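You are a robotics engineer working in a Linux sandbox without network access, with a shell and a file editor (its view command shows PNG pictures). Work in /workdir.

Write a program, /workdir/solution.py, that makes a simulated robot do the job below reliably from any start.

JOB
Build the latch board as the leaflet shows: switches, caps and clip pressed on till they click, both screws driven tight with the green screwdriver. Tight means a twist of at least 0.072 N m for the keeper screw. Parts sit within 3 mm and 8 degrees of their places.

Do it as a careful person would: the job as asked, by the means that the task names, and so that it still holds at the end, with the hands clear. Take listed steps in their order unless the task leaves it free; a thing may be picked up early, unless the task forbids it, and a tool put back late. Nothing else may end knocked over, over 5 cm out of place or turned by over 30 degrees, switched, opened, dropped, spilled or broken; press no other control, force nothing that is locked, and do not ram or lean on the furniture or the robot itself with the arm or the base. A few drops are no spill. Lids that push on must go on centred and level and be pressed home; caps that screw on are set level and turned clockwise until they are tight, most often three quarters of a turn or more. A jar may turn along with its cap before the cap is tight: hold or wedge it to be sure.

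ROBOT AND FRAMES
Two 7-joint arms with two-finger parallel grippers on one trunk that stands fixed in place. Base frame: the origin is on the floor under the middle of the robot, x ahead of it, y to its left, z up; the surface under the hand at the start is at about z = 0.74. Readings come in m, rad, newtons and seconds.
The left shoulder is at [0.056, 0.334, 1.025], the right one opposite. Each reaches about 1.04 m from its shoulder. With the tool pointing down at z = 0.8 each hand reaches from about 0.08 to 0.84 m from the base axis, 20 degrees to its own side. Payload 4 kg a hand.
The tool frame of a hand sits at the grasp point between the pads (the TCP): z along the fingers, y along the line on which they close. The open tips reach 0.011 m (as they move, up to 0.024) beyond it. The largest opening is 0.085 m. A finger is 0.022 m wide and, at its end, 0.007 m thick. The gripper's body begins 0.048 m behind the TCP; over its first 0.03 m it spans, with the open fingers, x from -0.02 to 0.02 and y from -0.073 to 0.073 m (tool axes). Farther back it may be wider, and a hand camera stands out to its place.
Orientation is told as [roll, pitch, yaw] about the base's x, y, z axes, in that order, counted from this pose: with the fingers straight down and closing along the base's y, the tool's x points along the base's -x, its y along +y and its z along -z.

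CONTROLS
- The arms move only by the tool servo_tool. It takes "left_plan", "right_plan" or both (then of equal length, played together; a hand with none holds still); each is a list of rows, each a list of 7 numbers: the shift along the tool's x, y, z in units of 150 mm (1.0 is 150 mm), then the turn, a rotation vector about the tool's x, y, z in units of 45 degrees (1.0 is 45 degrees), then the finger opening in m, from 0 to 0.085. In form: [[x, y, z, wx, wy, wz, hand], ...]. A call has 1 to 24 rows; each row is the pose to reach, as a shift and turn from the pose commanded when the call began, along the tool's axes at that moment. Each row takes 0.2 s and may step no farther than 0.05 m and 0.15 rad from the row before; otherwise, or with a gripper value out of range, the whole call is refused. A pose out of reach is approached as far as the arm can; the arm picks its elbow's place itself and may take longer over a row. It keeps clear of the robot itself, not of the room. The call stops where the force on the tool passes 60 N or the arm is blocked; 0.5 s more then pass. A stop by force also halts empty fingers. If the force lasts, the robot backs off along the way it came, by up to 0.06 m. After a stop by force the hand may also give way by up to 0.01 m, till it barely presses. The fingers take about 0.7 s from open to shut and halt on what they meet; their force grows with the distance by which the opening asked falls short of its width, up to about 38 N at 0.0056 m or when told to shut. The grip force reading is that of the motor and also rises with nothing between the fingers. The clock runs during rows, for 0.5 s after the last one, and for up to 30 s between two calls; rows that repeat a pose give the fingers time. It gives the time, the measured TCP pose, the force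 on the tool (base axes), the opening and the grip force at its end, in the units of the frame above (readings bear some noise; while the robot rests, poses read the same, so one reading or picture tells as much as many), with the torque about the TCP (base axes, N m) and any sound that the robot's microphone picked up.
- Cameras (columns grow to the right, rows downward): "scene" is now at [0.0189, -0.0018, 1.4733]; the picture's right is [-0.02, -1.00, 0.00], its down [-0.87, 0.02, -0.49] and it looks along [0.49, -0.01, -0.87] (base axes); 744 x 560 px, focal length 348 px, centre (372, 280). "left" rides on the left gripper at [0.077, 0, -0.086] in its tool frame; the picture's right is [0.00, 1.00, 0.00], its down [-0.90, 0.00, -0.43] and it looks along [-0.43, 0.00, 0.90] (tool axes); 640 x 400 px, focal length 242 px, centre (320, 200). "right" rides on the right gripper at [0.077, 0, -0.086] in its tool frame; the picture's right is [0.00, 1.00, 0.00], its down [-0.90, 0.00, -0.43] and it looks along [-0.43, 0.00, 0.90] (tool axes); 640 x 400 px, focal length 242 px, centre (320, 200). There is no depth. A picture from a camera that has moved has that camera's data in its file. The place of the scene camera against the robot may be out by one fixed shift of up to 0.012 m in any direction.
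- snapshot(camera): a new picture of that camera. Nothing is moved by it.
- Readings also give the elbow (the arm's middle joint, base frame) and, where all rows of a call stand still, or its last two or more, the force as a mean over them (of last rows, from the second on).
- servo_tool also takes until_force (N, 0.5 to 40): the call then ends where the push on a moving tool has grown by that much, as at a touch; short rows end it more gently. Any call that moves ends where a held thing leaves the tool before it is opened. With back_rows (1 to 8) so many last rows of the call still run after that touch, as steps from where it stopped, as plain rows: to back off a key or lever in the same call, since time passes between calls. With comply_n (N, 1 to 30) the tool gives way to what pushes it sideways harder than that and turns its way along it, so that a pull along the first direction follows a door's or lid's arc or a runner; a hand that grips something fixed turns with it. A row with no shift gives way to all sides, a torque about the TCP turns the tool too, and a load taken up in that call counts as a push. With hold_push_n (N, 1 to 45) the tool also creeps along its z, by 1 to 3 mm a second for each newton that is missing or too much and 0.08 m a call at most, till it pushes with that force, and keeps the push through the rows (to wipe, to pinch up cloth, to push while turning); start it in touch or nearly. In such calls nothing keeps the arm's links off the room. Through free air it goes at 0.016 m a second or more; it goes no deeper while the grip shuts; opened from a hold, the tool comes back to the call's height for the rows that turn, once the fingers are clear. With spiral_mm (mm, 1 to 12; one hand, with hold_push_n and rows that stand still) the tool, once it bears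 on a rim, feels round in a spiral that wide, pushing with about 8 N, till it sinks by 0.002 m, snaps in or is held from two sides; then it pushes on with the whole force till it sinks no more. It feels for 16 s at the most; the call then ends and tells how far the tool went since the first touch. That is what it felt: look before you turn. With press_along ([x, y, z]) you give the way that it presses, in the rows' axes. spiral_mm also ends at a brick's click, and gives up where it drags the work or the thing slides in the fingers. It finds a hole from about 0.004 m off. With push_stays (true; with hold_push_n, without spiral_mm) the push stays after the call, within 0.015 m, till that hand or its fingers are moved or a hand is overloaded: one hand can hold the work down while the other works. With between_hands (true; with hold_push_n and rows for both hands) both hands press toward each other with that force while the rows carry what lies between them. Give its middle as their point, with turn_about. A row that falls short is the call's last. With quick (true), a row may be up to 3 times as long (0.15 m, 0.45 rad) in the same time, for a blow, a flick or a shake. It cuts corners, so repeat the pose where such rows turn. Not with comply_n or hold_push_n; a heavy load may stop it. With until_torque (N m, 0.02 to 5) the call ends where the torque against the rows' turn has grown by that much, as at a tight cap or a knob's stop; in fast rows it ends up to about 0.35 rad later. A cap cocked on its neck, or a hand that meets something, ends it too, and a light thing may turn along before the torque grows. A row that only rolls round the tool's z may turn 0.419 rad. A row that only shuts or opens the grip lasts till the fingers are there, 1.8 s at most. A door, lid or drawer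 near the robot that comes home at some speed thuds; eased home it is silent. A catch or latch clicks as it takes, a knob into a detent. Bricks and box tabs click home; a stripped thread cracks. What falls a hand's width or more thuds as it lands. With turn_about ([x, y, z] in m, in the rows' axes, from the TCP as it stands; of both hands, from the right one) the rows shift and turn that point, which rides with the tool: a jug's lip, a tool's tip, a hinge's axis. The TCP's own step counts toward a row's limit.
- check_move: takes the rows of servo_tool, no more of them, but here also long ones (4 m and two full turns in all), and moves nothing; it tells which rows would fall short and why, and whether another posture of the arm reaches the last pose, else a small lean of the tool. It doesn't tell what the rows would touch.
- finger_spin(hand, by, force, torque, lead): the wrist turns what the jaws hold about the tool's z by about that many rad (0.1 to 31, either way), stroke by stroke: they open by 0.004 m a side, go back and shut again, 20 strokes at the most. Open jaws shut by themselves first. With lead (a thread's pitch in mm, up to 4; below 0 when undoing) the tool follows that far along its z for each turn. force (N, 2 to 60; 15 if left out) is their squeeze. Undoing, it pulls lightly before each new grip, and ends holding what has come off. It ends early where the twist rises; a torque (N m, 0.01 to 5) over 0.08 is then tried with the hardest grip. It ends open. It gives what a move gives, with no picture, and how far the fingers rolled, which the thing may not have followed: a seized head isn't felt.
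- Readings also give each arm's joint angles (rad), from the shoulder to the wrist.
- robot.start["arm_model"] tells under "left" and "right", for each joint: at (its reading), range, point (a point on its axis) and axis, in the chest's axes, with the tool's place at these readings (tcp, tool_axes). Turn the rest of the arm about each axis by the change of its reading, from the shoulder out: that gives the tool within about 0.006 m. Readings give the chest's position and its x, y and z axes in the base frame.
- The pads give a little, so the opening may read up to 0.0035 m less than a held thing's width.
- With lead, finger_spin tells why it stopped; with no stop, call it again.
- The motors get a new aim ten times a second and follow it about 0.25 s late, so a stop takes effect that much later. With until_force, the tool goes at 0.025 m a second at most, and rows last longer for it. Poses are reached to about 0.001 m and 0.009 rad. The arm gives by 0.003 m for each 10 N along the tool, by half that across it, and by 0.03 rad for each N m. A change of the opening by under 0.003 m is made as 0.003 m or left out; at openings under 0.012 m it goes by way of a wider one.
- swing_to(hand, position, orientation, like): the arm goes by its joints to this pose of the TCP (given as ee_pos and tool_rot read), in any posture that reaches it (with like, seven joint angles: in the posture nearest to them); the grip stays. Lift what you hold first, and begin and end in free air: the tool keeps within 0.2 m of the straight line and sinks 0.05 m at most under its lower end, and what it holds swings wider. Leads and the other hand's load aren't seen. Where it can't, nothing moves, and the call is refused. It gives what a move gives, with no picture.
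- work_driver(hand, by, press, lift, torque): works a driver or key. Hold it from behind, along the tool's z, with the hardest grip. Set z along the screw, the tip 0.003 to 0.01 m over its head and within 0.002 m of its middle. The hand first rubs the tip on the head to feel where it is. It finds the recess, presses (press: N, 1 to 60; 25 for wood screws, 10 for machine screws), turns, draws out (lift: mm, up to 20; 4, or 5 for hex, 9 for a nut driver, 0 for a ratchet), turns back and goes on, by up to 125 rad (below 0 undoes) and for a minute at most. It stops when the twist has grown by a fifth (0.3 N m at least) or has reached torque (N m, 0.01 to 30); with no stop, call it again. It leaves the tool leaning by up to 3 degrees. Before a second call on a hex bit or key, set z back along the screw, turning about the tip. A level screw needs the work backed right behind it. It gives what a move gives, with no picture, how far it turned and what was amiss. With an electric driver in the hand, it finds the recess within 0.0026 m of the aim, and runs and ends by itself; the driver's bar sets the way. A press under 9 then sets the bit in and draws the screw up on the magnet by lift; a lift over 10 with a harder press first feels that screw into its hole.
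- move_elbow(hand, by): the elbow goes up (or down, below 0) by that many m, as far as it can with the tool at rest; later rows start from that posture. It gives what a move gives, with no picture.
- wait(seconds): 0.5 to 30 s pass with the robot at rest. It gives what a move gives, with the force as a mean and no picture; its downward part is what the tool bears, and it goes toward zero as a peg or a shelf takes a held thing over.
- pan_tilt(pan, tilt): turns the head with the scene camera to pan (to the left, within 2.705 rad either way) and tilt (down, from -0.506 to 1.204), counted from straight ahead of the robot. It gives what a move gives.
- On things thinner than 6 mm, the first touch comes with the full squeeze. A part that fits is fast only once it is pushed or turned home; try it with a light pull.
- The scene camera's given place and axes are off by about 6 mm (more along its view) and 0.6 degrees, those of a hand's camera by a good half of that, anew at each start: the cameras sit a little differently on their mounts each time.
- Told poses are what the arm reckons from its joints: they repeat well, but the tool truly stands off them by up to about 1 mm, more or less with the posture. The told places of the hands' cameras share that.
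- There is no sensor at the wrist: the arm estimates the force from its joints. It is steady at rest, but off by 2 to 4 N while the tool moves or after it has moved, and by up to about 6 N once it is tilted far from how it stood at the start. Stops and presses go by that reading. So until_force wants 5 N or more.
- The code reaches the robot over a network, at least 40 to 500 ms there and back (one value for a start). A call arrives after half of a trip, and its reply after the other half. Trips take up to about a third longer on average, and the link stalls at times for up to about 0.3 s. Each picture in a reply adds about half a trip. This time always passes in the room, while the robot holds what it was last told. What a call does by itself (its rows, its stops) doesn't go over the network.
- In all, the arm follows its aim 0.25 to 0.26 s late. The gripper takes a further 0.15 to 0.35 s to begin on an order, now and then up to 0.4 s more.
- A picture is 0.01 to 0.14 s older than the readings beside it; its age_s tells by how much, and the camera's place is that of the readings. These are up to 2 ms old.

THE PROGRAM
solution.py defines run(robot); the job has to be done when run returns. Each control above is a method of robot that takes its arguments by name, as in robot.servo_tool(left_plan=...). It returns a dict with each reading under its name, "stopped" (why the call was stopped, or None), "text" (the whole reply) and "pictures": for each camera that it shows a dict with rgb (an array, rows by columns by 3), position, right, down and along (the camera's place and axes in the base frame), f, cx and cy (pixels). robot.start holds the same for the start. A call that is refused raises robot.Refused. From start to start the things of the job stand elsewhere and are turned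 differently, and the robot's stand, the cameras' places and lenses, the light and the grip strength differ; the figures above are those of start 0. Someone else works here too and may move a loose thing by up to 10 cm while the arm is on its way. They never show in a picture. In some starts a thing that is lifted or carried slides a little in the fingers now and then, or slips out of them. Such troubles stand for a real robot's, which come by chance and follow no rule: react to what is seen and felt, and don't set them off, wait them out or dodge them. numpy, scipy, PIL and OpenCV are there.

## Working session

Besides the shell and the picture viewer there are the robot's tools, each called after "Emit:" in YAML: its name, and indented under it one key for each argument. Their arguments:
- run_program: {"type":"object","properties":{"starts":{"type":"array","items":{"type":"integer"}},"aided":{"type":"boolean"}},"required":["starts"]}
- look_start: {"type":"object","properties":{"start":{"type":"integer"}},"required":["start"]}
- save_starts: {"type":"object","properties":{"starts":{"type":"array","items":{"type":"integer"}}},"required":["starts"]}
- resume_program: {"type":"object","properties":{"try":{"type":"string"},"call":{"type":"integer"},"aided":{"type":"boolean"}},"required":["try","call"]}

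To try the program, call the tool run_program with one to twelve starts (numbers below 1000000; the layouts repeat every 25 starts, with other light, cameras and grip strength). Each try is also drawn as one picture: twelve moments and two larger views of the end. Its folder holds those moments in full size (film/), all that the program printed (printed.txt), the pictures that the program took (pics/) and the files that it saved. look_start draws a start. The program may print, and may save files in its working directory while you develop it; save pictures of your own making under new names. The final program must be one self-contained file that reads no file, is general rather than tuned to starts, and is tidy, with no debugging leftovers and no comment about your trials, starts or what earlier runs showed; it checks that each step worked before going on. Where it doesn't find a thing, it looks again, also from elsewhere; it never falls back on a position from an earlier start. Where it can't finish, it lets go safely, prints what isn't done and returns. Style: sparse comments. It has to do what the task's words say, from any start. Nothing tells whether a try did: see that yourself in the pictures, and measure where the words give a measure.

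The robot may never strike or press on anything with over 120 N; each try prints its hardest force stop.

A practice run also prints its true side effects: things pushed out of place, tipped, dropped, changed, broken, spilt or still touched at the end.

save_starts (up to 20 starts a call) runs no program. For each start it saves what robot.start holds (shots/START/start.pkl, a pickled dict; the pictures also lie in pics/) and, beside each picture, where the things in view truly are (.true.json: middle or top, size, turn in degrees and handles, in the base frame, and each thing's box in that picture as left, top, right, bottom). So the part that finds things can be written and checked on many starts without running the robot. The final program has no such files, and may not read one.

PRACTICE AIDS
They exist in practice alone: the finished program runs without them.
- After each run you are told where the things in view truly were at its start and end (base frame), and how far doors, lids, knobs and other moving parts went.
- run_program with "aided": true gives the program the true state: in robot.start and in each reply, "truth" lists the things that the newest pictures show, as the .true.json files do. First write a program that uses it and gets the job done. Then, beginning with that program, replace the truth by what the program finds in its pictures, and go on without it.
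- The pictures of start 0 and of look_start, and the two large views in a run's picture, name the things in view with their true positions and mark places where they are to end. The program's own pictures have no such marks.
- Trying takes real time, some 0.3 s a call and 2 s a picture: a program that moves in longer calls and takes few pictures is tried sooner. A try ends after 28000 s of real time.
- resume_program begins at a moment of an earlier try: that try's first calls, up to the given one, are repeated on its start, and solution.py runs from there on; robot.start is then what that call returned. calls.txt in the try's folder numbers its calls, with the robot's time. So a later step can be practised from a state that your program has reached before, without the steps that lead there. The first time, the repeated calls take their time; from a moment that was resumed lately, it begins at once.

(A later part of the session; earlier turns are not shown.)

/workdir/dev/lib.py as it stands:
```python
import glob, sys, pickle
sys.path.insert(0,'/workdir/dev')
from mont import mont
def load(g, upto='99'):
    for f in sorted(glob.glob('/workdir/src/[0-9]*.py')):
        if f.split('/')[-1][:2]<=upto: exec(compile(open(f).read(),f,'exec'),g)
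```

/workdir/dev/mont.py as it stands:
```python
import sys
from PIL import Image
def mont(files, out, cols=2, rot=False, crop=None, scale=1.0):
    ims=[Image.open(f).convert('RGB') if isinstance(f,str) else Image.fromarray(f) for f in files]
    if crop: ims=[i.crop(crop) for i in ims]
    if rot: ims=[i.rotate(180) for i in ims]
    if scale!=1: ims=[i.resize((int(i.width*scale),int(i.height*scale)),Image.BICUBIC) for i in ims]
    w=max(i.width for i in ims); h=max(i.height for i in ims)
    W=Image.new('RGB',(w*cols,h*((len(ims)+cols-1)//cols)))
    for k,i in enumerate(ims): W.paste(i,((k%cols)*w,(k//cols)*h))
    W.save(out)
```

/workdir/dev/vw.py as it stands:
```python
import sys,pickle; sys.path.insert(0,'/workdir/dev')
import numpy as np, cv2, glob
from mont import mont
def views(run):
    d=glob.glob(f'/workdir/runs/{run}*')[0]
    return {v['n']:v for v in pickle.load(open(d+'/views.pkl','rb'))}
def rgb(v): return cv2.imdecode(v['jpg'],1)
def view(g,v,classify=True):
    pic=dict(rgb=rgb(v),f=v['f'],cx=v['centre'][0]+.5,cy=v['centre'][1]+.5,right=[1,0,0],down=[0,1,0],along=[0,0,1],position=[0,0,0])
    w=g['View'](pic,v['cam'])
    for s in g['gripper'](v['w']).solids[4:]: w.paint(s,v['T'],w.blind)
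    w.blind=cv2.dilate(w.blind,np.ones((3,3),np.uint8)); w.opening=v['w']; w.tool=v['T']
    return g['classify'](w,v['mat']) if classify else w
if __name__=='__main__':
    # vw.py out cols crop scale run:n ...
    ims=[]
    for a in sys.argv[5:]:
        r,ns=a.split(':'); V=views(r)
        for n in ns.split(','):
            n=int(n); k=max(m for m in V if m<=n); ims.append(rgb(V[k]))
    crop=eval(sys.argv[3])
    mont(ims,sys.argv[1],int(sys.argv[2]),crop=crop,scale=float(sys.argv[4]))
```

```bash
cd /workdir; cat src/00_head.py src/40_arm.py src/30_models.py
```

```text
"""Builds the latch board: finds the parts, seats them in the leaflet's order and drives the two screws."""
import contextlib
import functools
import itertools

import cv2
import numpy as np
from scipy import ndimage
from scipy.spatial import ConvexHull
from scipy.spatial.transform import Rotation

MM = 0.001
DEG = np.pi / 180
EX, EY, EZ = np.eye(3)


# ---------------------------------------------------------------- poses (4 x 4 matrices)

def pose(p=(0, 0, 0), R=None):
    T = np.eye(4)
    T[:3, 3] = p
    if R is not None:
        T[:3, :3] = R
    return T


def rot(vector):
    return Rotation.from_rotvec(np.asarray(vector, float)).as_matrix()


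def rotvec(R):
    return Rotation.from_matrix(R[:3, :3]).as_rotvec()


def turn(axis, angle):
    return pose(R=rot(np.asarray(axis, float) * angle))


def inv(T):
    return pose(-T[:3, :3].T @ T[:3, 3], T[:3, :3].T)


def apply(T, points):
    return np.asarray(points) @ T[:3, :3].T + T[:3, 3]


def shifted(T, d):
    return pose(T[:3, 3] + d, T[:3, :3])


def unit(v):
    v = np.asarray(v, float)
    return v / np.maximum(np.linalg.norm(v, axis=-1, keepdims=True), 1e-12)


def wrap(angle):
    return (angle + np.pi) % (2 * np.pi) - np.pi


def dist(a, b):
    return float(np.linalg.norm(np.asarray(a) - b))


# ---------------------------------------------------------------- the arms

TABLE = 0.74
UPPER_ARM, FOREARM, HAND = 0.4208, 0.3143, 0.3105
ELBOW_UP = [-0.2, 0.45, -0.75, 1.45, 0.3, 1.45, 2.55]


class Trouble(Exception):
    """A step did not work."""


class Dropped(Trouble):
    """What the hand held has left it."""

    def __init__(self, kind, place):
        super().__init__(f"the {kind.name} slipped out")
        self.kind, self.place = kind, np.r_[place[:2], TABLE]


def facing(yaw, pitch=0.0):
    """Fingers down, then pitched toward the camera's side, then turned about the vertical."""
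    return rot(EZ * yaw) @ rot(EY * pitch) @ DOWN


def angle_about(a, b, axis):
    return np.arctan2(np.sum(np.cross(a, b) * axis, -1), np.sum(a * b, -1))


def between(A, B, share):
    return pose(A[:3, 3] + share * (B[:3, 3] - A[:3, 3]), A[:3, :3] @ rot(share * rotvec(inv(A) @ B)))


def line(A, B, step=0.04, swing=0.13):
    n = int(np.ceil(max(dist(A[:3, 3], B[:3, 3]) / step, np.linalg.norm(rotvec(inv(A) @ B)) / swing, 1)))
    return [between(A, B, (k + 1) / n) for k in range(n)]


class Link:
    """The robot, with its newest readings and the count of the snaps that it has heard."""

    def __init__(self, robot):
        self.robot, self.readings, self.snaps = robot, dict(robot.start), 0

    def call(self, control, **arguments):
        try:
            reply = getattr(self.robot, control)(**arguments)
        except self.robot.Refused as refusal:
            raise Trouble(f"{control} was refused: {refusal}")
        self.readings.update(reply)
        self.snaps += "heard: snap" in reply["text"]
        return reply


class Arm:
    """bound: how far to its own side the middle of its elbow or wrist may go."""

    def __init__(self, link, name, scene):
        self.link, self.name, self.side = link, name, 1 if name == "left" else -1
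        joints = link.robot.start["arm_model"][name]["point"]
        self.shoulder = np.array(joints[1]) + link.robot.start["chest position"]
        self.bound = table_end(scene, self.side) - 0.12
        self.mount, self.mat, self.grip = CAMERA, None, WIDE
        self.load, self.width = None, 0.0

    def reading(self, key):
        return np.array(self.link.readings[f"{self.name}_{key}"], float)

    @property
    def T(self):
        return pose(self.reading("ee_pos"), Rotation.from_euler("xyz", self.reading("tool_rot")).as_matrix() @ DOWN)

    @property
    def opening(self):
        return float(self.reading("opening"))

    @property
    def twist(self):
        return self.side * self.reading("joint angles")[6]

    @property
    def tangled(self):
        """Whether its shoulder or its wrist is bent the other way than `posture` takes it to be."""
        joints = self.reading("joint angles")
        return abs(joints[0]) > 1.9 or abs(joints[2]) > 2.2 or joints[5] < 0.1

    @property
    def wields(self):
        """Whether it holds the screwdriver from behind."""
        return bool(self.load and self.load.kind is SCREWDRIVER and self.load.T[2, 0] > 0.9)

    @property
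    def swivel(self):
        """How far the elbow is swung outward from its highest place."""
        top, wrist = self.limbs(self.T, 0)
        u, elbow = unit(wrist), self.reading("elbow") - self.shoulder
        return -self.side * angle_about(top - u * (top @ u), elbow, u)

    def limbs(self, T, swivel):
        """The elbow and the wrist, from the shoulder, at a pose of the tool."""
        wrist = T[..., :3, 3] - HAND * T[..., :3, 2] - self.shoulder
        d, u = np.linalg.norm(wrist, axis=-1, keepdims=True), unit(wrist)
        up = unit(EZ - u * u[..., 2:])
        bulge = up * np.cos(swivel) + self.side * np.cross(up, u) * np.sin(swivel)
        part = np.clip((d * d + UPPER_ARM ** 2 - FOREARM ** 2) / (2 * d), 0, UPPER_ARM - 1e-6)
        return u * part + bulge * np.sqrt(UPPER_ARM ** 2 - part ** 2), wrist

    def posture(self, T):
        """Distance from shoulder to wrist, and the three wrist angles, with the elbow up and a little out."""
        z, (elbow, wrist) = T[..., :3, 2], self.limbs(T, 20 * DEG)
        forearm = unit(wrist - elbow)
        hinge = unit(np.cross(forearm, z))
        return (np.linalg.norm(wrist, axis=-1), angle_about(unit(np.cross(elbow, wrist)), hinge, forearm),
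                np.arccos(np.clip(np.sum(forearm * z, -1), -1, 1)), angle_about(-hinge, T[..., :3, 1], z))

    def strain(self, T):
        """How awkward a pose is: 0 is easy, and from 1 on it counts as out of reach."""
        d, roll, bend, twist = self.posture(T)
        outward = self.side * (T[..., 1, 3] - HAND * T[..., 1, 2]) - self.bound
        return np.max([(d - 0.68) / 0.042, (0.33 - d) / 0.05, (np.abs(roll) - 1.5) / 0.6, (0.7 - bend) / 0.25,
                       (bend - 1.6) / 0.3, (np.abs(twist) - 2.4) / 0.6, outward / 0.04 + 1, 0 * d], 0)

    def safe_rows(self, poses):
        """Through how many of these poses the elbow stays within bounds, however it drifts on the way."""
        swivel, last = self.swivel, self.T
        for k, T in enumerate(poses):
            swivel += 0.6 * np.linalg.norm(rotvec(inv(last) @ T)) + dist(last[:3, 3], T[:3, 3])
            if self.side * (self.shoulder + self.limbs(T, min(swivel, np.pi / 2))[0])[1] > self.bound:
                return k
            last = T
        return len(poses)

    def spare_elbow(self, poses):
        """Raises the elbow if the next poses could take it out of bounds. Gives how many of them to run now."""
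        if self.safe_rows(poses) < min(len(poses), 6) and self.swivel > 10 * DEG:
            rise = (self.shoulder + self.limbs(self.T, 0)[0] - self.reading("elbow"))[2]
            self.check_load(self.link.call("move_elbow", hand=self.name, by=float(rise) + 0.005))
        return min(max(self.safe_rows(poses), 2), len(poses))

    def play(self, poses, grip=None, **options):
        """Runs through the poses. Rows count from the commanded pose, for which the measured one stands in."""
        self.grip = self.grip if grip is None else float(np.clip(grip, 0, WIDE))
        start, poses, reply = self.T, list(poses), None
        while poses:
            count = 24 if options else self.spare_elbow(poses[:24])
            steps = [inv(start) @ T for T in poses[:count]]
            rows = [[*map(float, S[:3, 3] / 0.15), *map(float, rotvec(S) / (np.pi / 4)), self.grip] for S in steps]
            reply = self.servo(rows, **options)
            if reply["stopped"]:
                break
            start, poses = poses[:count][-1], poses[count:]
        return reply

    def servo(self, rows, **options):
        reply = self.link.call("servo_tool", **{f"{self.name}_plan": rows}, **options)
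        self.check_load(reply)
        return reply

    def check_load(self, reply):
        if self.load and ("left the tool" in reply["text"] or self.opening < 0.4 * self.width):
            load, self.load = self.load, None
            raise Dropped(load.kind, apply(self.T @ load.T, load.kind.middle))

    def roll(self, angle):
        angles = np.linspace(0, angle, int(np.ceil(abs(angle) / 0.4)) + 1)
        return self.servo([[0, 0, 0, 0, 0, float(a / (np.pi / 4)), self.grip] for a in [*angles, angle]])

    def through(self, *stops, grip=None, rest=0, step=0.04, **options):
        """Goes in straight lines from stop to stop."""
        poses = []
        for A, B in zip((self.T,) + stops, stops):
            poses += line(A, B, step) + [B]
        return self.play(poses[:-1] + poses[-1:] * rest, grip, **options)

    def route(self, start, goal, twist=None):
        """A straight way on which the hand rolls the way that the last joint allows."""
        za, zb = start[:3, 2], goal[:3, 2]
        tilt = unit(np.cross(za, zb)) * np.arccos(np.clip(za @ zb, -1, 1))
        roll = angle_about(rot(tilt) @ start[:3, 0], goal[:3, 0], zb)

        def way(roll, n):
            return [pose(start[:3, 3] + s * (goal[:3, 3] - start[:3, 3]), rot(s * tilt) @ start[:3, :3] @ rot(s * roll * EZ))
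                    for s in np.arange(n + 1) / n]
        twists = np.unwrap(self.posture(np.array(way(roll, 30)))[3])
        twist = twists[0] if twist is None else twist
        roll -= 2 * np.pi * np.round((twists[-1] + twist + wrap(twists[0] - twist) - twists[0]) / (2 * np.pi))
        n = max(dist(start[:3, 3], goal[:3, 3]) / 0.04, np.hypot(roll, np.linalg.norm(tilt)) / 0.14, 1)
        return way(roll, int(np.ceil(n)))[1:]

    def is_at(self, goal, within=0.004, degrees=2.5):
        return dist(self.T[:3, 3], goal[:3, 3]) < within and np.linalg.norm(rotvec(inv(self.T) @ goal)) < degrees * DEG

        return self.play([self.T] * 3, opening)

    def rise(self, by, **options):
        return self.through(shifted(self.T, EZ * by), rest=1, **options)

    def feel_down(self, to, force=6):
        """Sinks slowly toward a pose; tells whether it met something on the way."""
        return bool(self.through(to, step=2.5 * MM, rest=1, until_force=force)["stopped"])

    def push(self, force, rows=8, **options):
        self.play([self.T] * rows, hold_push_n=force, press_along=[float(k) for k in -self.T[2, :3]], **options)

    def look(self):
        view = View(self.link.call("snapshot", camera=self.name)["pictures"][self.name], self.T @ self.mount)
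        for solid in gripper(self.opening).solids[4:]:
            view.paint(solid, self.T, view.blind)
        view.blind = cv2.dilate(view.blind, np.ones((3, 3), np.uint8))
        return view

    def calibrate(self):
        """Finds where the camera sits on the hand, from the pads at several openings."""
        shots = []
        for opening in (0.055, 0.012, 0.03, WIDE):
            self.play([self.T] * 5, opening)
            picture = self.link.call("snapshot", camera=self.name)["pictures"][self.name]
            shots.append((View(picture, CAMERA), pad_lines(self.opening)))
        self.mount = fit_mount(shots)


# ---------------------------------------------------------------- the things of the job

def at(x, y, z=0, yaw=0):
    return pose(np.array([x, y, z]) * MM, rot(EZ * yaw * DEG))


def hole(x, y, r, z):
    return level(oval(x, y, r, 16), z), EZ


def band(x, r):
    loop = np.c_[np.full(24, x), oval(0, 0, r)]
    return [(np.array([a, b]), unit((a + b) * [0, 1, 1])) for a, b in zip(loop, np.roll(loop, -1, 0))]


def board_shape():
    solids = [prism(rect(-104, 104, -46, 50, 4), -4, 0), box(69, 75, -3, 3, 0, 5)]
    marks = []
    for x in (-58, 0, 58):
        solids += [prism(oval(x + s * 11.1, 30 - s * 5.15, 1.25, 16), 0, 6.6) for s in (-1, 1)]
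        marks += [(level(rect(x - 16.5 - w, x + 16.5 + w, 19.5 - w, 40.5 + w, 1.5 + w), 0.01), EZ) for w in (-0.7, 0.7)]
    for x in (-94, 94):
        solids.append(prism(oval(x, 30, 6.85), 0, 11))
        marks.append(hole(x, 30, 2.74, 11))
    solids += [prism(oval(x, y, 3), 0, 15) for x, y in POSTS]
    solids += [prism(oval(x, y, 1.4, 16), 0, 4.5) for x in (-53, 7) for y in (-5.8, 5.8)]
    solids += [box(69.2, 98.8, y, y + 3.1, 0, 4) for y in (-38.5, -24.6)]
    solids += [box(x, x + 3.1, -35.4, -24.6, 0, 4) for x in (69.2, 95.7)]
    shape = Shape(solids, marks)
    return shape.only((shape.points[:, 1] < 45 * MM) & (shape.points[:, 2] > -MM))


def bar_shape(beyond=-1):
    shape = Shape([prism(rect(-101, 101, -6.2, 6.2, 2.5), 0, 8)], [hole(x, 0, 2.65, 8) for x in (-94, 94)], 0.5 if beyond > 0 else 1)
    return shape.only(np.abs(shape.points[:, 0]) * (1.01 - np.abs(shape.along[:, 0]) ** 8) > beyond * MM)


def slide_shape():
    solids = [prism(rect(-66, 66, -8, 8, 2), 0, 9)]
    for x in (-58.6, 51.7):
        barb = np.array([(3.3, -26), (11.3, -19.8), (11.3, -18.3), (3.3, -18.3)]) + [x, 0]
        solids += [box(x - 3.3, x + 3.3, -26, -8, 0, 9), prism(barb, 0, 9)]
    return Shape(solids, [(level(rect(x - 4.1, x + 4.1, -3.3, 3.3), 9), EZ) for x in (-45, 35)])


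POSTS = [(-36, 0), (24, 0), (-45, -30), (35, -30)]
BAR_SEAT = at(0, 30, 11)
BOARD = board_shape()
FIXTURE = Shape([box(-129, 129, -61, 61, -10, -4)] + [prism(oval(x, 0, 4.5, 12), -4, -1, False) for x in (-122.5, 122.5)] + [
    box(*sorted((a * 90, a * 119)), *sorted((b * 35, b * 61)), -4, 3) for a in (-1, 1) for b in (-1, 1)], gap=3)
SWITCH = Shape([prism(rect(-14.6, 14.6, -8.6, 8.6, 1.5), 0, 10), box(-8.9, -6, -11.05, -8.6, 3.5, 6.5),
                box(14.6, 22.5, -4.4, -3.6, 2.8, 7.4), box(14.6, 22.5, 3.6, 4.4, 2.8, 7.4)],
               [hole(-11.1, 5.15, 1.4, 10), hole(11.1, -5.15, 1.4, 10)], 0.5)
LEVER = Shape([prism(oval(0, 0, 8, 32), 0, 8.8), box(-33, 0, -3.5, 3.5, 0, 8.8), box(-33, -26, 3.5, 16, 0, 8.8)],
              [hole(0, 0, 3.35, 8.8)], 0.5)
SLIDE = slide_shape()
CAP = Shape([lathe([(0, 7), (8.8, 7), (10, 5.8)], n=32)], gap=0.5)
CLIP = Shape([box(-7, 7, -7, 7, 0, 9), box(-7, 7, 3.8, 7, 9, 18), box(-7, 7, -7, -3.8, 9, 18)], gap=0.5)
SPRING = Shape([lathe([(-11, 4.9), (11, 4.9)]).moved(turn(EY, np.pi / 2))], gap=0.5)
BAR, BAR_ENDS = bar_shape(), bar_shape(20)
SCREW = Shape([lathe([(-16, 1.9), (0, 1.9)], n=16), lathe([(0, 4), (3.2, 4), (4.2, 3)])], gap=0.4)
DRIVER = Shape([lathe(profile).moved(turn(EY, np.pi / 2)) for profile in (
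    [(-95.5, 4), (-92, 10.1), (-87, 14.6), (-80, 16.2), (-42, 16), (-28, 14.6), (-16, 12.2)],
    [(-16, 12.2), (0, 12.8), (6, 11.6), (9, 5.5)], [(9, 2.8), (103, 2.8), (108, 0.9)])],
    band(-79, 16.3) + band(-18, 12.7) + band(92, 2.9))


# ---------------------------------------------------------------- the gripper (tool axes)

DOWN = np.diag([-1.0, 1.0, -1.0])
CAMERA = pose([0.0766, 0, -0.0861], rot(-0.4445 * EY) @ rot(np.pi / 2 * EZ))
WIDE = 0.085
PAD = 0.011


def tip_depth(opening):
    """How far the fingertips reach beyond the TCP."""
    return np.sqrt(0.0575 ** 2 - (opening / 2 - 0.0057) ** 2) - 0.033


@functools.lru_cache(None)
def gripper_shape(mm):
    y, z = mm / 2 + 0.14, tip_depth(mm * MM) / MM
    solids = [lathe([(-350, 46), (-143, 46)], n=12), lathe([(-143, 38), (-72, 38)], n=12),
              box(0, 78, -48, 48, -180, -143), box(55, 100, -23, 23, -120, -74), box(-20, 20, -32, 32, -72, -47)]
    for s in (-1, 1):
        for rings in ([(z - 37.5, 11, y, y + 6.5), (z, 11, y, y + 6.5)],
                      [(z - 38, 8, y + 5, y + 19), (z - 12, 7.5, y + 5, y + 14), (z - 3, 6, y + 5, y + 8)],
                      [(-72, 20, 5, y + 12), (z - 50, 19.5, y + 3, y + 19), (z - 38, 15, y + 5, y + 15)],
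                      [(-74, 14, 30, 62 + y / 5), (z - 46, 13.5, y + 18, y + 35)]):
            solids.append(Solid([level(rect(-x, x, *sorted((s * a, s * b))), h) for h, x, a, b in rings]))
    return Shape(solids, gap=3)


def gripper(opening):
    return gripper_shape(int(round(np.clip(opening, 0, WIDE) / MM)))


@functools.lru_cache(None)
def gripper_skin(mm):
    """Close points on the fingers' ends, and sparse ones on the rest."""
    solids = gripper_shape(mm).solids
    ends = np.vstack([s.skin(2 * MM) for s in solids[5:7] + solids[9:11]])
    cut = tip_depth(mm * MM) - 0.022
    rest = np.vstack([s.skin(0.008) for s in solids])
    return ends[ends[:, 2] > cut], rest[rest[:, 2] <= cut]


def pad_lines(opening):
    """The edges of the pads that the hand's camera sees."""
    y, z = opening / MM / 2 + 0.14, tip_depth(opening) / MM
    lines = [((8, 0, 0), (-8, 0, 0)), ((-11, 0, -5), (-11, 0, -36.5)), ((11, 0.6, -3.67), (11, 5.8, -3.67)),
             ((11, 6.42, -4), (11, 6.42, -12)), ((11, 1.4, -4), (11, 1.4, -36.5)), ((11, 2, -37.5), (11, 4.5, -37.5)),
             ((-11, 0.3, -37.5), (-11, 1.5, -37.5))]
    return Lines([(np.array(line) + [0, y, z]) * [1, s, 1] for line in lines for s in (-1, 1)])


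def fit_mount(shots):
    """The camera's pose on the hand, from (view, pad lines) pairs taken in the tool's frame."""
    views, shapes = (list(k) for k in zip(*shots))
    eye, across = CAMERA[:3, 3], CAMERA[:3, :3]
    starts = [pose(across @ [a, b, 0] * MM) for a in (-4, 0, 4) for b in (-4, 0, 4)]
    rough = [fit(shapes, T, views, slack(3, 0.01), reaches=(6, 6, 4, 3, 2, 1.5), about=eye) for T in starts]
    T, _ = fit(shapes, max(rough, key=lambda r: r[1])[0], views, slack(3, 0.15), reaches=(2, 1.5, 1.5), about=eye)
    return inv(T) @ CAMERA
```

```bash
cd /workdir; cat src/55_seeing.py; cat dev/hl.py; ls runs | tail -20
```

```text
# ---------------------------------------------------------------- telling the parts in a picture

BARE, OWN, ALIKE, HIDDEN = range(4)


def log_colours(view):
    logs = np.log(cv2.GaussianBlur(view.rgb, (0, 0), 0.7) + 3)
    return logs[..., ::2] - logs[..., 1:2], logs.mean(2)


def mat_colour(view, guess=(-0.13, -0.19), radii=(0.2, 0.12, 0.06)):
    colour = log_colours(view)[0][::4, ::4][view.blind[::4, ::4] == 0]
    for radius in radii:
        near = np.linalg.norm(colour - guess, axis=1) < radius
        guess = np.median(colour[near], 0) if near.sum() > 200 else guess
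    return guess


def table_end(view, side):
    """How far to this side the mat shows in the head's picture. A wall may stand there."""
    x, y = np.meshgrid(np.arange(0.35, 0.95, 0.01), np.arange(0, 0.85, 0.005))
    uv = view.pixels(np.dstack([x, side * y, np.full(x.shape, TABLE)])).astype(np.float32)
    colour = cv2.remap(log_colours(view)[0], uv[..., 0], uv[..., 1], cv2.INTER_NEAREST)
    mat = np.linalg.norm(colour - np.median(colour[(x < 0.55) & (y < 0.35)], 0), axis=2) < 0.1
    return float(y[(mat & view.shows(uv)).mean(1) > 0.25].max(initial=0.6))


def grown(mask, by=1):
    return cv2.dilate(mask.astype(np.uint8), np.ones((2 * by + 1,) * 2, np.uint8)) > 0


def tinted(view, names):
    return np.isin(view.tint, [list(TINTS).index(name) for name in names.split()])


def classify(view, mat):
    """Gives the view, for each pixel, `tint` (an index into TINTS), `shade` (log brightness over the mat's),
    `taken` (not the mat), `pale` (a trace of grey), `lime` (green in full light), `green` and `dark`."""
    colour, bright = log_colours(view)
    colour = colour - mat_colour(view, mat, (0.06, 0.05)).astype(np.float32)
    bare = ((np.linalg.norm(colour, axis=2) < 0.07) & (view.blind == 0)).astype(np.float32)
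    small = [cv2.GaussianBlur(cv2.resize(k, None, fx=0.125, fy=0.125, interpolation=cv2.INTER_AREA), (0, 0), 2.5)
             for k in (bright * bare, bare)]
    usual = float(np.sum(bright * bare) / max(bare.sum(), 1))
    view.shade = bright - cv2.resize((small[0] + 0.01 * usual) / (small[1] + 0.01), bright.shape[::-1])
    view.tint = np.argmin([np.sum((colour - np.float32(t)) ** 2, 2) for t in TINTS.values()], 0).astype(np.uint8)
    rough = cv2.morphologyEx(bright, cv2.MORPH_GRADIENT, np.ones((3, 3), np.uint8))
    coloured = grown(view.tint > 1, 2)
    view.tint[(view.tint == 0) & ((view.shade < -0.7) | (view.shade > 0.3) | (rough > 0.36))] = 1
    view.taken = (view.tint > 0) & (view.blind == 0)
    view.tint[(view.tint == 1) & coloured] = 0
    view.pale = (colour @ unit(TINTS["plain"]) > 0.055) & ~coloured
    view.lime = (colour @ unit(TINTS["green"]) > 0.06) & (view.shade > 0.12)
    view.green = (colour @ unit(TINTS["green"]) > 0.15) & (colour[..., 0] < -0.05)
    view.dark = (colour.min(2) > -0.05) & (view.shade < 0)
    return view


def region(view, kind):
    """The pixels that have this kind's colours, with small gaps closed."""
    mask = tinted(view, kind.tint)
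    if kind is CAM_LEVER:
        mask |= grown(mask) & tinted(view, "wood")
    if kind in SHINY:
        mask |= view.pale & grown(mask, 3)
    if kind is WIRE_CLIP:
        mask |= view.lime & grown(mask, 20)
    size = max(int(0.0035 * view.f / (view.eye[2] - TABLE)) | 1, 3) if kind in SHINY else 3
    return closed(mask & (view.blind == 0), size)


def closed(mask, size):
    brush = cv2.getStructuringElement(cv2.MORPH_ELLIPSE, (size, size))
    return ndimage.binary_fill_holes(cv2.morphologyEx(mask.astype(np.uint8), cv2.MORPH_CLOSE, brush))


def odd_pixels(view, floor):
    """The pixels that differ from the plain surface that most of this mask shows."""
    colour, bright = log_colours(view)
    rough = cv2.morphologyEx(bright, cv2.MORPH_GRADIENT, np.ones((3, 3), np.uint8))
    off = np.linalg.norm(colour - np.median(colour[floor], 0), axis=2)
    return (np.hypot(off / 0.1, (bright - np.median(bright[floor])) / 0.55) > 1) | (rough > 0.3)


def overlap(view, shape, T, crop, corner):
    """How well a silhouette matches the blob in a crop with this top left corner, and the silhouette's middle."""
    canvas = np.zeros(crop.shape, np.uint8)
    uv = np.rint((np.clip(view.pixels(apply(T, shape.corners)), -4000, 4000) - corner) * 16).astype(np.int32)
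    for solid in np.split(uv, shape.ends):
        cv2.fillConvexPoly(canvas, cv2.convexHull(solid), 1, cv2.LINE_8, 4)
    m, n = cv2.moments(canvas), np.bincount(crop[canvas > 0], minlength=4)
    share = (n[OWN] + n[ALIKE]) / (n[BARE] + n[ALIKE] + 0.3 * n[HIDDEN] + np.count_nonzero(crop == OWN))
    return share, np.array([m["m10"], m["m01"]]) / max(m["m00"], 1) + corner


def brass_share(view, points):
    uv = view.pixels(points)[None].astype(np.float32)
    brass = grown(tinted(view, "orange wood yellow")).astype(np.float32)
    return float(cv2.remap(brass, uv[..., 0], uv[..., 1], cv2.INTER_NEAREST).mean())


class Part:
    """A loose part as it was seen: how it lies, and how well that fits the picture."""

    def __init__(self, kind, rest, T, score):
        self.kind, self.rest, self.T, self.score = kind, rest, T, score

    @property
    def place(self):
        return apply(self.T, self.kind.middle)

    @property
    def propped(self):
        """Whether it lies on something other than the table."""
        return np.abs(self.T[2] - self.kind.lying(self.rest, 0, 0, 0)[2]) @ [0.1, 0.1, 0.1, 1] > MM


def lengthwise(view, kind, T, others=()):
    """Moves the bar along itself till its ends and holes match, which its long edges leave open."""
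    if kind is not KEEPER_BAR:
        return T
    fits = [fit(BAR_ENDS, T @ at(x, 0), [view], slack([2, 0.3, 0.05], 0.03), T[:3, :3], others, (3, 2, 1.5)) for x in range(-18, 19, 2)]
    P, found = max(fits, key=lambda f: f[1] * min(len(visible_edges(BAR_ENDS, f[0], view, others)) / 30, 1))
    return P if found > 0.35 else T


def match(view, kind, crop, corner, rests):
    """The pose in which a part of this kind explains a blob best."""
    pixels = np.argwhere(crop == OWN)[:, ::-1] + corner
    spot = view.ground(pixels.mean(0), TABLE + 0.005)
    spread_out = view.ground(pixels, spot[2]) - spot
    axis = np.linalg.svd(spread_out, full_matrices=False)[2][0]
    low, high = np.percentile(spread_out @ axis, [0.5, 99.5])
    long = kind.radius > 0.05
    slides = (0, low + kind.radius, high - kind.radius) if long and high - low < 1.9 * kind.radius else (0,)

    def centred(rest, yaw, slide=0):
        T = kind.lying(rest, *spot[:2], yaw)
        T = shifted(T, spot + slide * axis - view.ground(overlap(view, kind.shape, T, crop, corner)[1], spot[2]))
        return overlap(view, kind.shape, T, crop, corner)[0], rest, yaw, T
    tried = []
    for rest, slide in itertools.product(rests, slides):
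        yaws = np.arange(0, max(kind.rests[rest][1], 1e-3), np.pi if long else 12 * DEG) + np.arctan2(axis[1], axis[0])
        row = [centred(rest, yaw, slide) for yaw in yaws]
        tried += [r for k, r in enumerate(row) if len(row) < 3 or r[0] >= max(row[k - 1][0], row[(k + 1) % len(row)][0])]
    tried.sort(key=lambda r: -r[0])
    best, shade = None, np.median(view.shade[pixels[:, 1], pixels[:, 0]])
    for share, rest, yaw, T in (r for r in tried[:5] if r[0] > max(0.4, tried[0][0] - 0.15)):
        if kind in SHINY:
            share, _, _, T = max((centred(rest, yaw + a * DEG) for a in range(-8, 9, 2)), key=lambda r: r[0])
            score = share + (0.15 if kind is RETURN_SPRING else 0.08)
        else:
            T, found = fit(kind.shape, T, [view], slack([3, 3, 0.01], [0.01, 0.01, 5]), reaches=(4, 3, 2, 1.5))
            score = 0.6 * overlap(view, kind.shape, T, crop, corner)[0] + 0.6 * found
        if kind.shape is SWITCH:
            score += 0.2 * brass_share(view, apply(T, TERMINALS)) - 0.1
        if kind in (BLACK_SWITCH, GREY_SWITCH):
            score -= np.clip((shade + 0.3) * (1 if kind is BLACK_SWITCH else -1), 0, 0.3)
        score -= 0.05 * (rest >= kind.usual)
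        if best is None or score > best.score:
            best = Part(kind, rest, T, score)
    return best


def sightings(view, kind, hidden, near=None, within=1.0, any_rest=False):
    """The blobs in a view that look like a part of this kind, the best first."""
    hidden = np.pad(hidden[2:-2, 2:-2] | (view.blind[2:-2, 2:-2] > 0), 2, constant_values=True)
    labels, _ = ndimage.label(region(view, kind) & ~hidden, np.ones((3, 3)))
    coded = np.pad(np.where(hidden, HIDDEN, ALIKE * (labels > 0)).astype(np.uint8), 400, constant_values=HIDDEN)
    found = []
    for label, (rows, columns) in enumerate(ndimage.find_objects(labels), 1):
        pixels = np.argwhere(labels[rows, columns] == label)[:, ::-1] + [columns.start, rows.start]
        spot = view.ground(pixels.mean(0), TABLE + 0.005)
        if len(pixels) < 12 or near is not None and dist(spot[:2], near[:2]) > within or dist(spot, view.eye) > 0.5:
            continue
        span = cv2.minEnclosingCircle(view.ground(pixels, spot[2])[:, :2].astype(np.float32) / MM)[1] * MM
        cut = not all(view.shows(pixels + d).all() for d in ((0, 2), (0, -2), (2, 0), (-2, 0)))
        if cut and kind.radius < 0.05 or not 0.5 * kind.radius < span < 1.2 * kind.radius + 0.003:
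            continue
        uv = view.pixels(apply(kind.lying(0, *spot[:2], 0), kind.shape.corners))
        margin = int(min(0.6 * np.ptp(uv, axis=0).max() + 3, 400))
        corner, end = pixels.min(0) - margin, pixels.max(0) + margin
        crop = coded[corner[1] + 400:end[1] + 401, corner[0] + 400:end[0] + 401].copy()
        crop[tuple((pixels - corner).T[::-1])] = OWN
        seen = match(view, kind, crop, corner, range(len(kind.rests) if any_rest else kind.usual))
        found += [seen] if seen else []
    return sorted(found, key=lambda s: -s.score)


def driver_sightings(view, hidden):
    """The screwdriver, told by its two green ends with the dark grip between them. It may lie on other things."""
    green = ndimage.binary_opening(view.green & ~hidden & (view.blind == 0))
    labels, count = ndimage.label(grown(green, 2))
    blobs = sorted((np.argwhere(green & (labels == k + 1))[:, ::-1] for k in range(count)), key=len)[-6:]
    found = []
    for ends in itertools.permutations([blob.mean(0) for blob in blobs], 2):
        back, front = view.ground(ends, TABLE + 0.022)
        u, v = np.rint(np.linspace(*ends, 20)[4:-4]).astype(int).T
        if 0.06 < dist(back, front) < 0.125 and view.dark[v, u].mean() > 0.6:
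            for lift in (0, 0.012, 0.027):
                back, front = view.ground(ends, TABLE + 0.02 + lift)
                T = SCREWDRIVER.lying(0, 0, 0, np.arctan2(*(front - back)[1::-1]))
                T = shifted(T, np.r_[((back + front) / 2 - apply(T, -45 * MM * EX))[:2], lift])
                part = track(view, Part(SCREWDRIVER, 0, T, 0))
                part.score -= 0.05 * (lift > 0)
                found.append(part)
    return sorted(found, key=lambda s: -s.score)[:1]


def track(view, part):
    """Finds a part by its edges alone, if it lies about as it was last seen."""
    starts = [shifted(part.T, np.array([x, y, 0]) * MM) for x, y in oval(0, 0, 3, 5)]
    freedom, axes = slack([3, 3, 0.01], [0.01, 0.01, 5]), np.eye(3)
    if part.kind is SCREWDRIVER:
        starts += [shifted(part.T, unit(part.T[:3, 0] * [1, 1, 0]) * x * MM) for x in (-12, -7, 7, 12)]
        if part.propped:
            freedom, axes = slack(3, [0.01, 3, 5]), part.T[:3, :3]
    T, found = max((fit(part.kind.shape, T, [view], freedom, axes, reaches=(6, 4, 3, 2, 1.5)) for T in starts),
                   key=lambda f: f[1])
    return Part(part.kind, part.rest, T, 0.6 * (found + colour_share(view, part.kind, T)))


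def colour_share(view, kind, T):
    """How much of a part in this pose would show in its own colours."""
    if kind is not SCREWDRIVER:
        body = (view.cover(kind.shape, T) > 0) & (view.blind == 0)
        return np.count_nonzero(region(view, kind)[body]) / (body.sum() + 20)
    eye, hits = unit(apply(inv(T), view.eye) * [0, 1, 1]), []
    for x0, x1, r, mask in ((-89, -83, 13, view.green), (-72, -24, 15, view.dark), (-13, 3, 12, view.green)):
        uv = view.pixels(apply(T, np.array([x * EX + r * rot(EX * a) @ eye for x in np.linspace(x0, x1, 4) for a in (-0.7, 0, 0.7)]) * MM))
        hits += list(mask[tuple(np.rint(uv[view.shows(uv)]).astype(int).T[::-1])])
    return sum(hits) / (len(hits) + 1)


def looks_like(view, kind, T):
    """Whether what shows at this pose on the board has the part's colour, its shade or its glitter."""
    cover = view.cover(kind.shape, T) > 0
    body, ring = (mask & (view.blind == 0) for mask in (~grown(~cover, 2), grown(cover, 8) & ~cover))
    if not body.any():
        return False
    if kind in SHINY:
        return np.median(np.linalg.norm(np.dstack(view.slopes)[body], axis=1) / (view.rgb[body].mean(1) + 10)) > 0.14
    dark = np.median(view.shade[body]) < np.percentile(view.shade[ring], 75) - 0.17
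    return dark if kind.tint == "plain" else region(view, kind)[body].mean() > 0.4 or dark and kind is WIRE_CLIP
import sys,time,glob,pickle; sys.path.insert(0,'/workdir/dev')
from lib import load; load(globals())
from vw import views, view as mk
from mont import mont
np.set_printoptions(precision=1,suppress=True,linewidth=200)
KN={k.name:k for k in KINDS}
_C={}
class FakeArm(Arm):
    def __init__(s,side): s.side=side; s.name='left' if side>0 else 'right'; s.shoulder=np.array([.056,.334*side,1.025]); s.bound=0.6
ARMS=[FakeArm(1),FakeArm(-1)]
def hulls(run):
    if run not in _C: _C[run]=views(run),pickle.load(open(glob.glob(f'/workdir/runs/{run}*')[0]+'/hulls.pkl','rb'))
    return _C[run]
def case(run,n):
    V,H=hulls(run); h=[h for h in H if h['views'][-1]==n][0]
    b=Bench(); b.board,b.fixture,b.tape,b.big,b.heights=h['board'],h['fixture'],h['tape'],h['big'],h['heights']
    b.seated=[(s.kind.shape,s.local) for s in leaflet()[:h['seated']]]
    b.loose=[Part(KN[k],r,T,1) for k,r,T in h['loose']]
    k=KN[h['kind']]
    return b,[mk(globals(),V[m]) for m in h['views']],k,h,V
NAMES = {'clip': 'wire clip', 'cap': 'push cap', 'screw': 'keeper screw', 'black switch': 'black micro', 'red switch': 'red micro', 'grey switch': 'grey micro'}
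def show(run,n,half=45,size=240):
    b,vs,k,h,V=case(run,n); t=time.time(); S=Stray(b,k,vs,h['known'])
    pts=S.hull(h['place'],h['within']); c=h['place'] if pts is None else pts.mean(0); P=pin=None
    if pts is not None and h['within']!=0.13:
        P=S.pose(pts); t1=time.time(); pin=plan_pinch(b,ARMS,k,P); m=apply(P,k.middle)
        tr=[q for v in h['views'] for q in V[v]['truth'] or [] if NAMES.get(k.name,k.name) in q['name'] and 'centre' in q]
        q=min(tr,key=lambda q:dist(q['centre'],m)) if tr else dict(centre=m*0)
        print(run,n,k.name,'err',(m-q['centre'])*1000,'tilt',round(np.arccos(P[2,2])/DEG),q.get('tilt'),'agree %.2f'%S.agreement(P),'pinch',pin and (apply(inv(P),apply(pin[1],EZ*tip_depth(pin[2])))*1000,round(pin[2]*1000)),'%.1f %.1f s'%(t1-t,time.time()-t1))
    else: print(run,n,k.name,None if pts is None else (len(pts),c*1000))
    c=np.r_[c[:2],0.757]; out=[]
    for v,code in zip(vs,S.codes):
        im=v.rgb.clip(0,255).astype('u1').copy()
        u=v.pixels(c); r=int(max(half,k.radius*1400)*MM*v.f/dist(v.eye,c)); s=size/(2*r)
        M=np.array([[s,0,size/2-s*u[0]],[0,s,size/2-s*u[1]]])
        im=cv2.warpAffine(im,M,(size,size),flags=cv2.INTER_CUBIC); cd=cv2.warpAffine(code.astype('u1'),M,(size,size),flags=cv2.INTER_NEAREST)
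        for val,col in ((HIDDEN,(0,120,255)),(OWN,(255,0,255))):
            cs,_=cv2.findContours((cd==val).astype('u1'),cv2.RETR_LIST,cv2.CHAIN_APPROX_NONE); cv2.drawContours(im,cs,-1,col,1)
        if P is not None:
            for q in v.pixels(apply(P,k.shape.points[k.shape.outline(apply(inv(P),v.eye))]))@M[:,:2].T+M[:,2]: cv2.circle(im,tuple(int(x) for x in q),0,(255,255,0))
        if pin:
            for j in (5,9): cv2.polylines(im,[(v.pixels(apply(pin[1],gripper(pin[2]).solids[j].rings[-1]))@M[:,:2].T+M[:,2]).astype('i4')],True,(0,255,0))
        out.append(im)
    cv2.putText(out[0],f'{run[-2:]}:{n} {k.name}',(2,12),0,0.45,(255,255,0))
    return out
if __name__=='__main__':
    ims=[]; per=int(sys.argv[1])
    for a in sys.argv[2:]:
        r,ns=a.split(':')
        ns=[int(n) for n in ns.split(',')] if ns else [h['views'][-1] for h in hulls(r)[1] if h['within']!=0.13]
        for n in ns: ims+=show(r,n)[:per]
    mont(ims,'/tmp/a.png',6 if per<4 else 4)
024_start4
024_start7
025_start1
026_start7
027_start7
028_start7
029_start50
029_start52
029_start53
029_start55
029_start56
029_start58
029_start59
029_start60
029_start61
030_start60
031_start0
032_start75
032_start77
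032_start80
```

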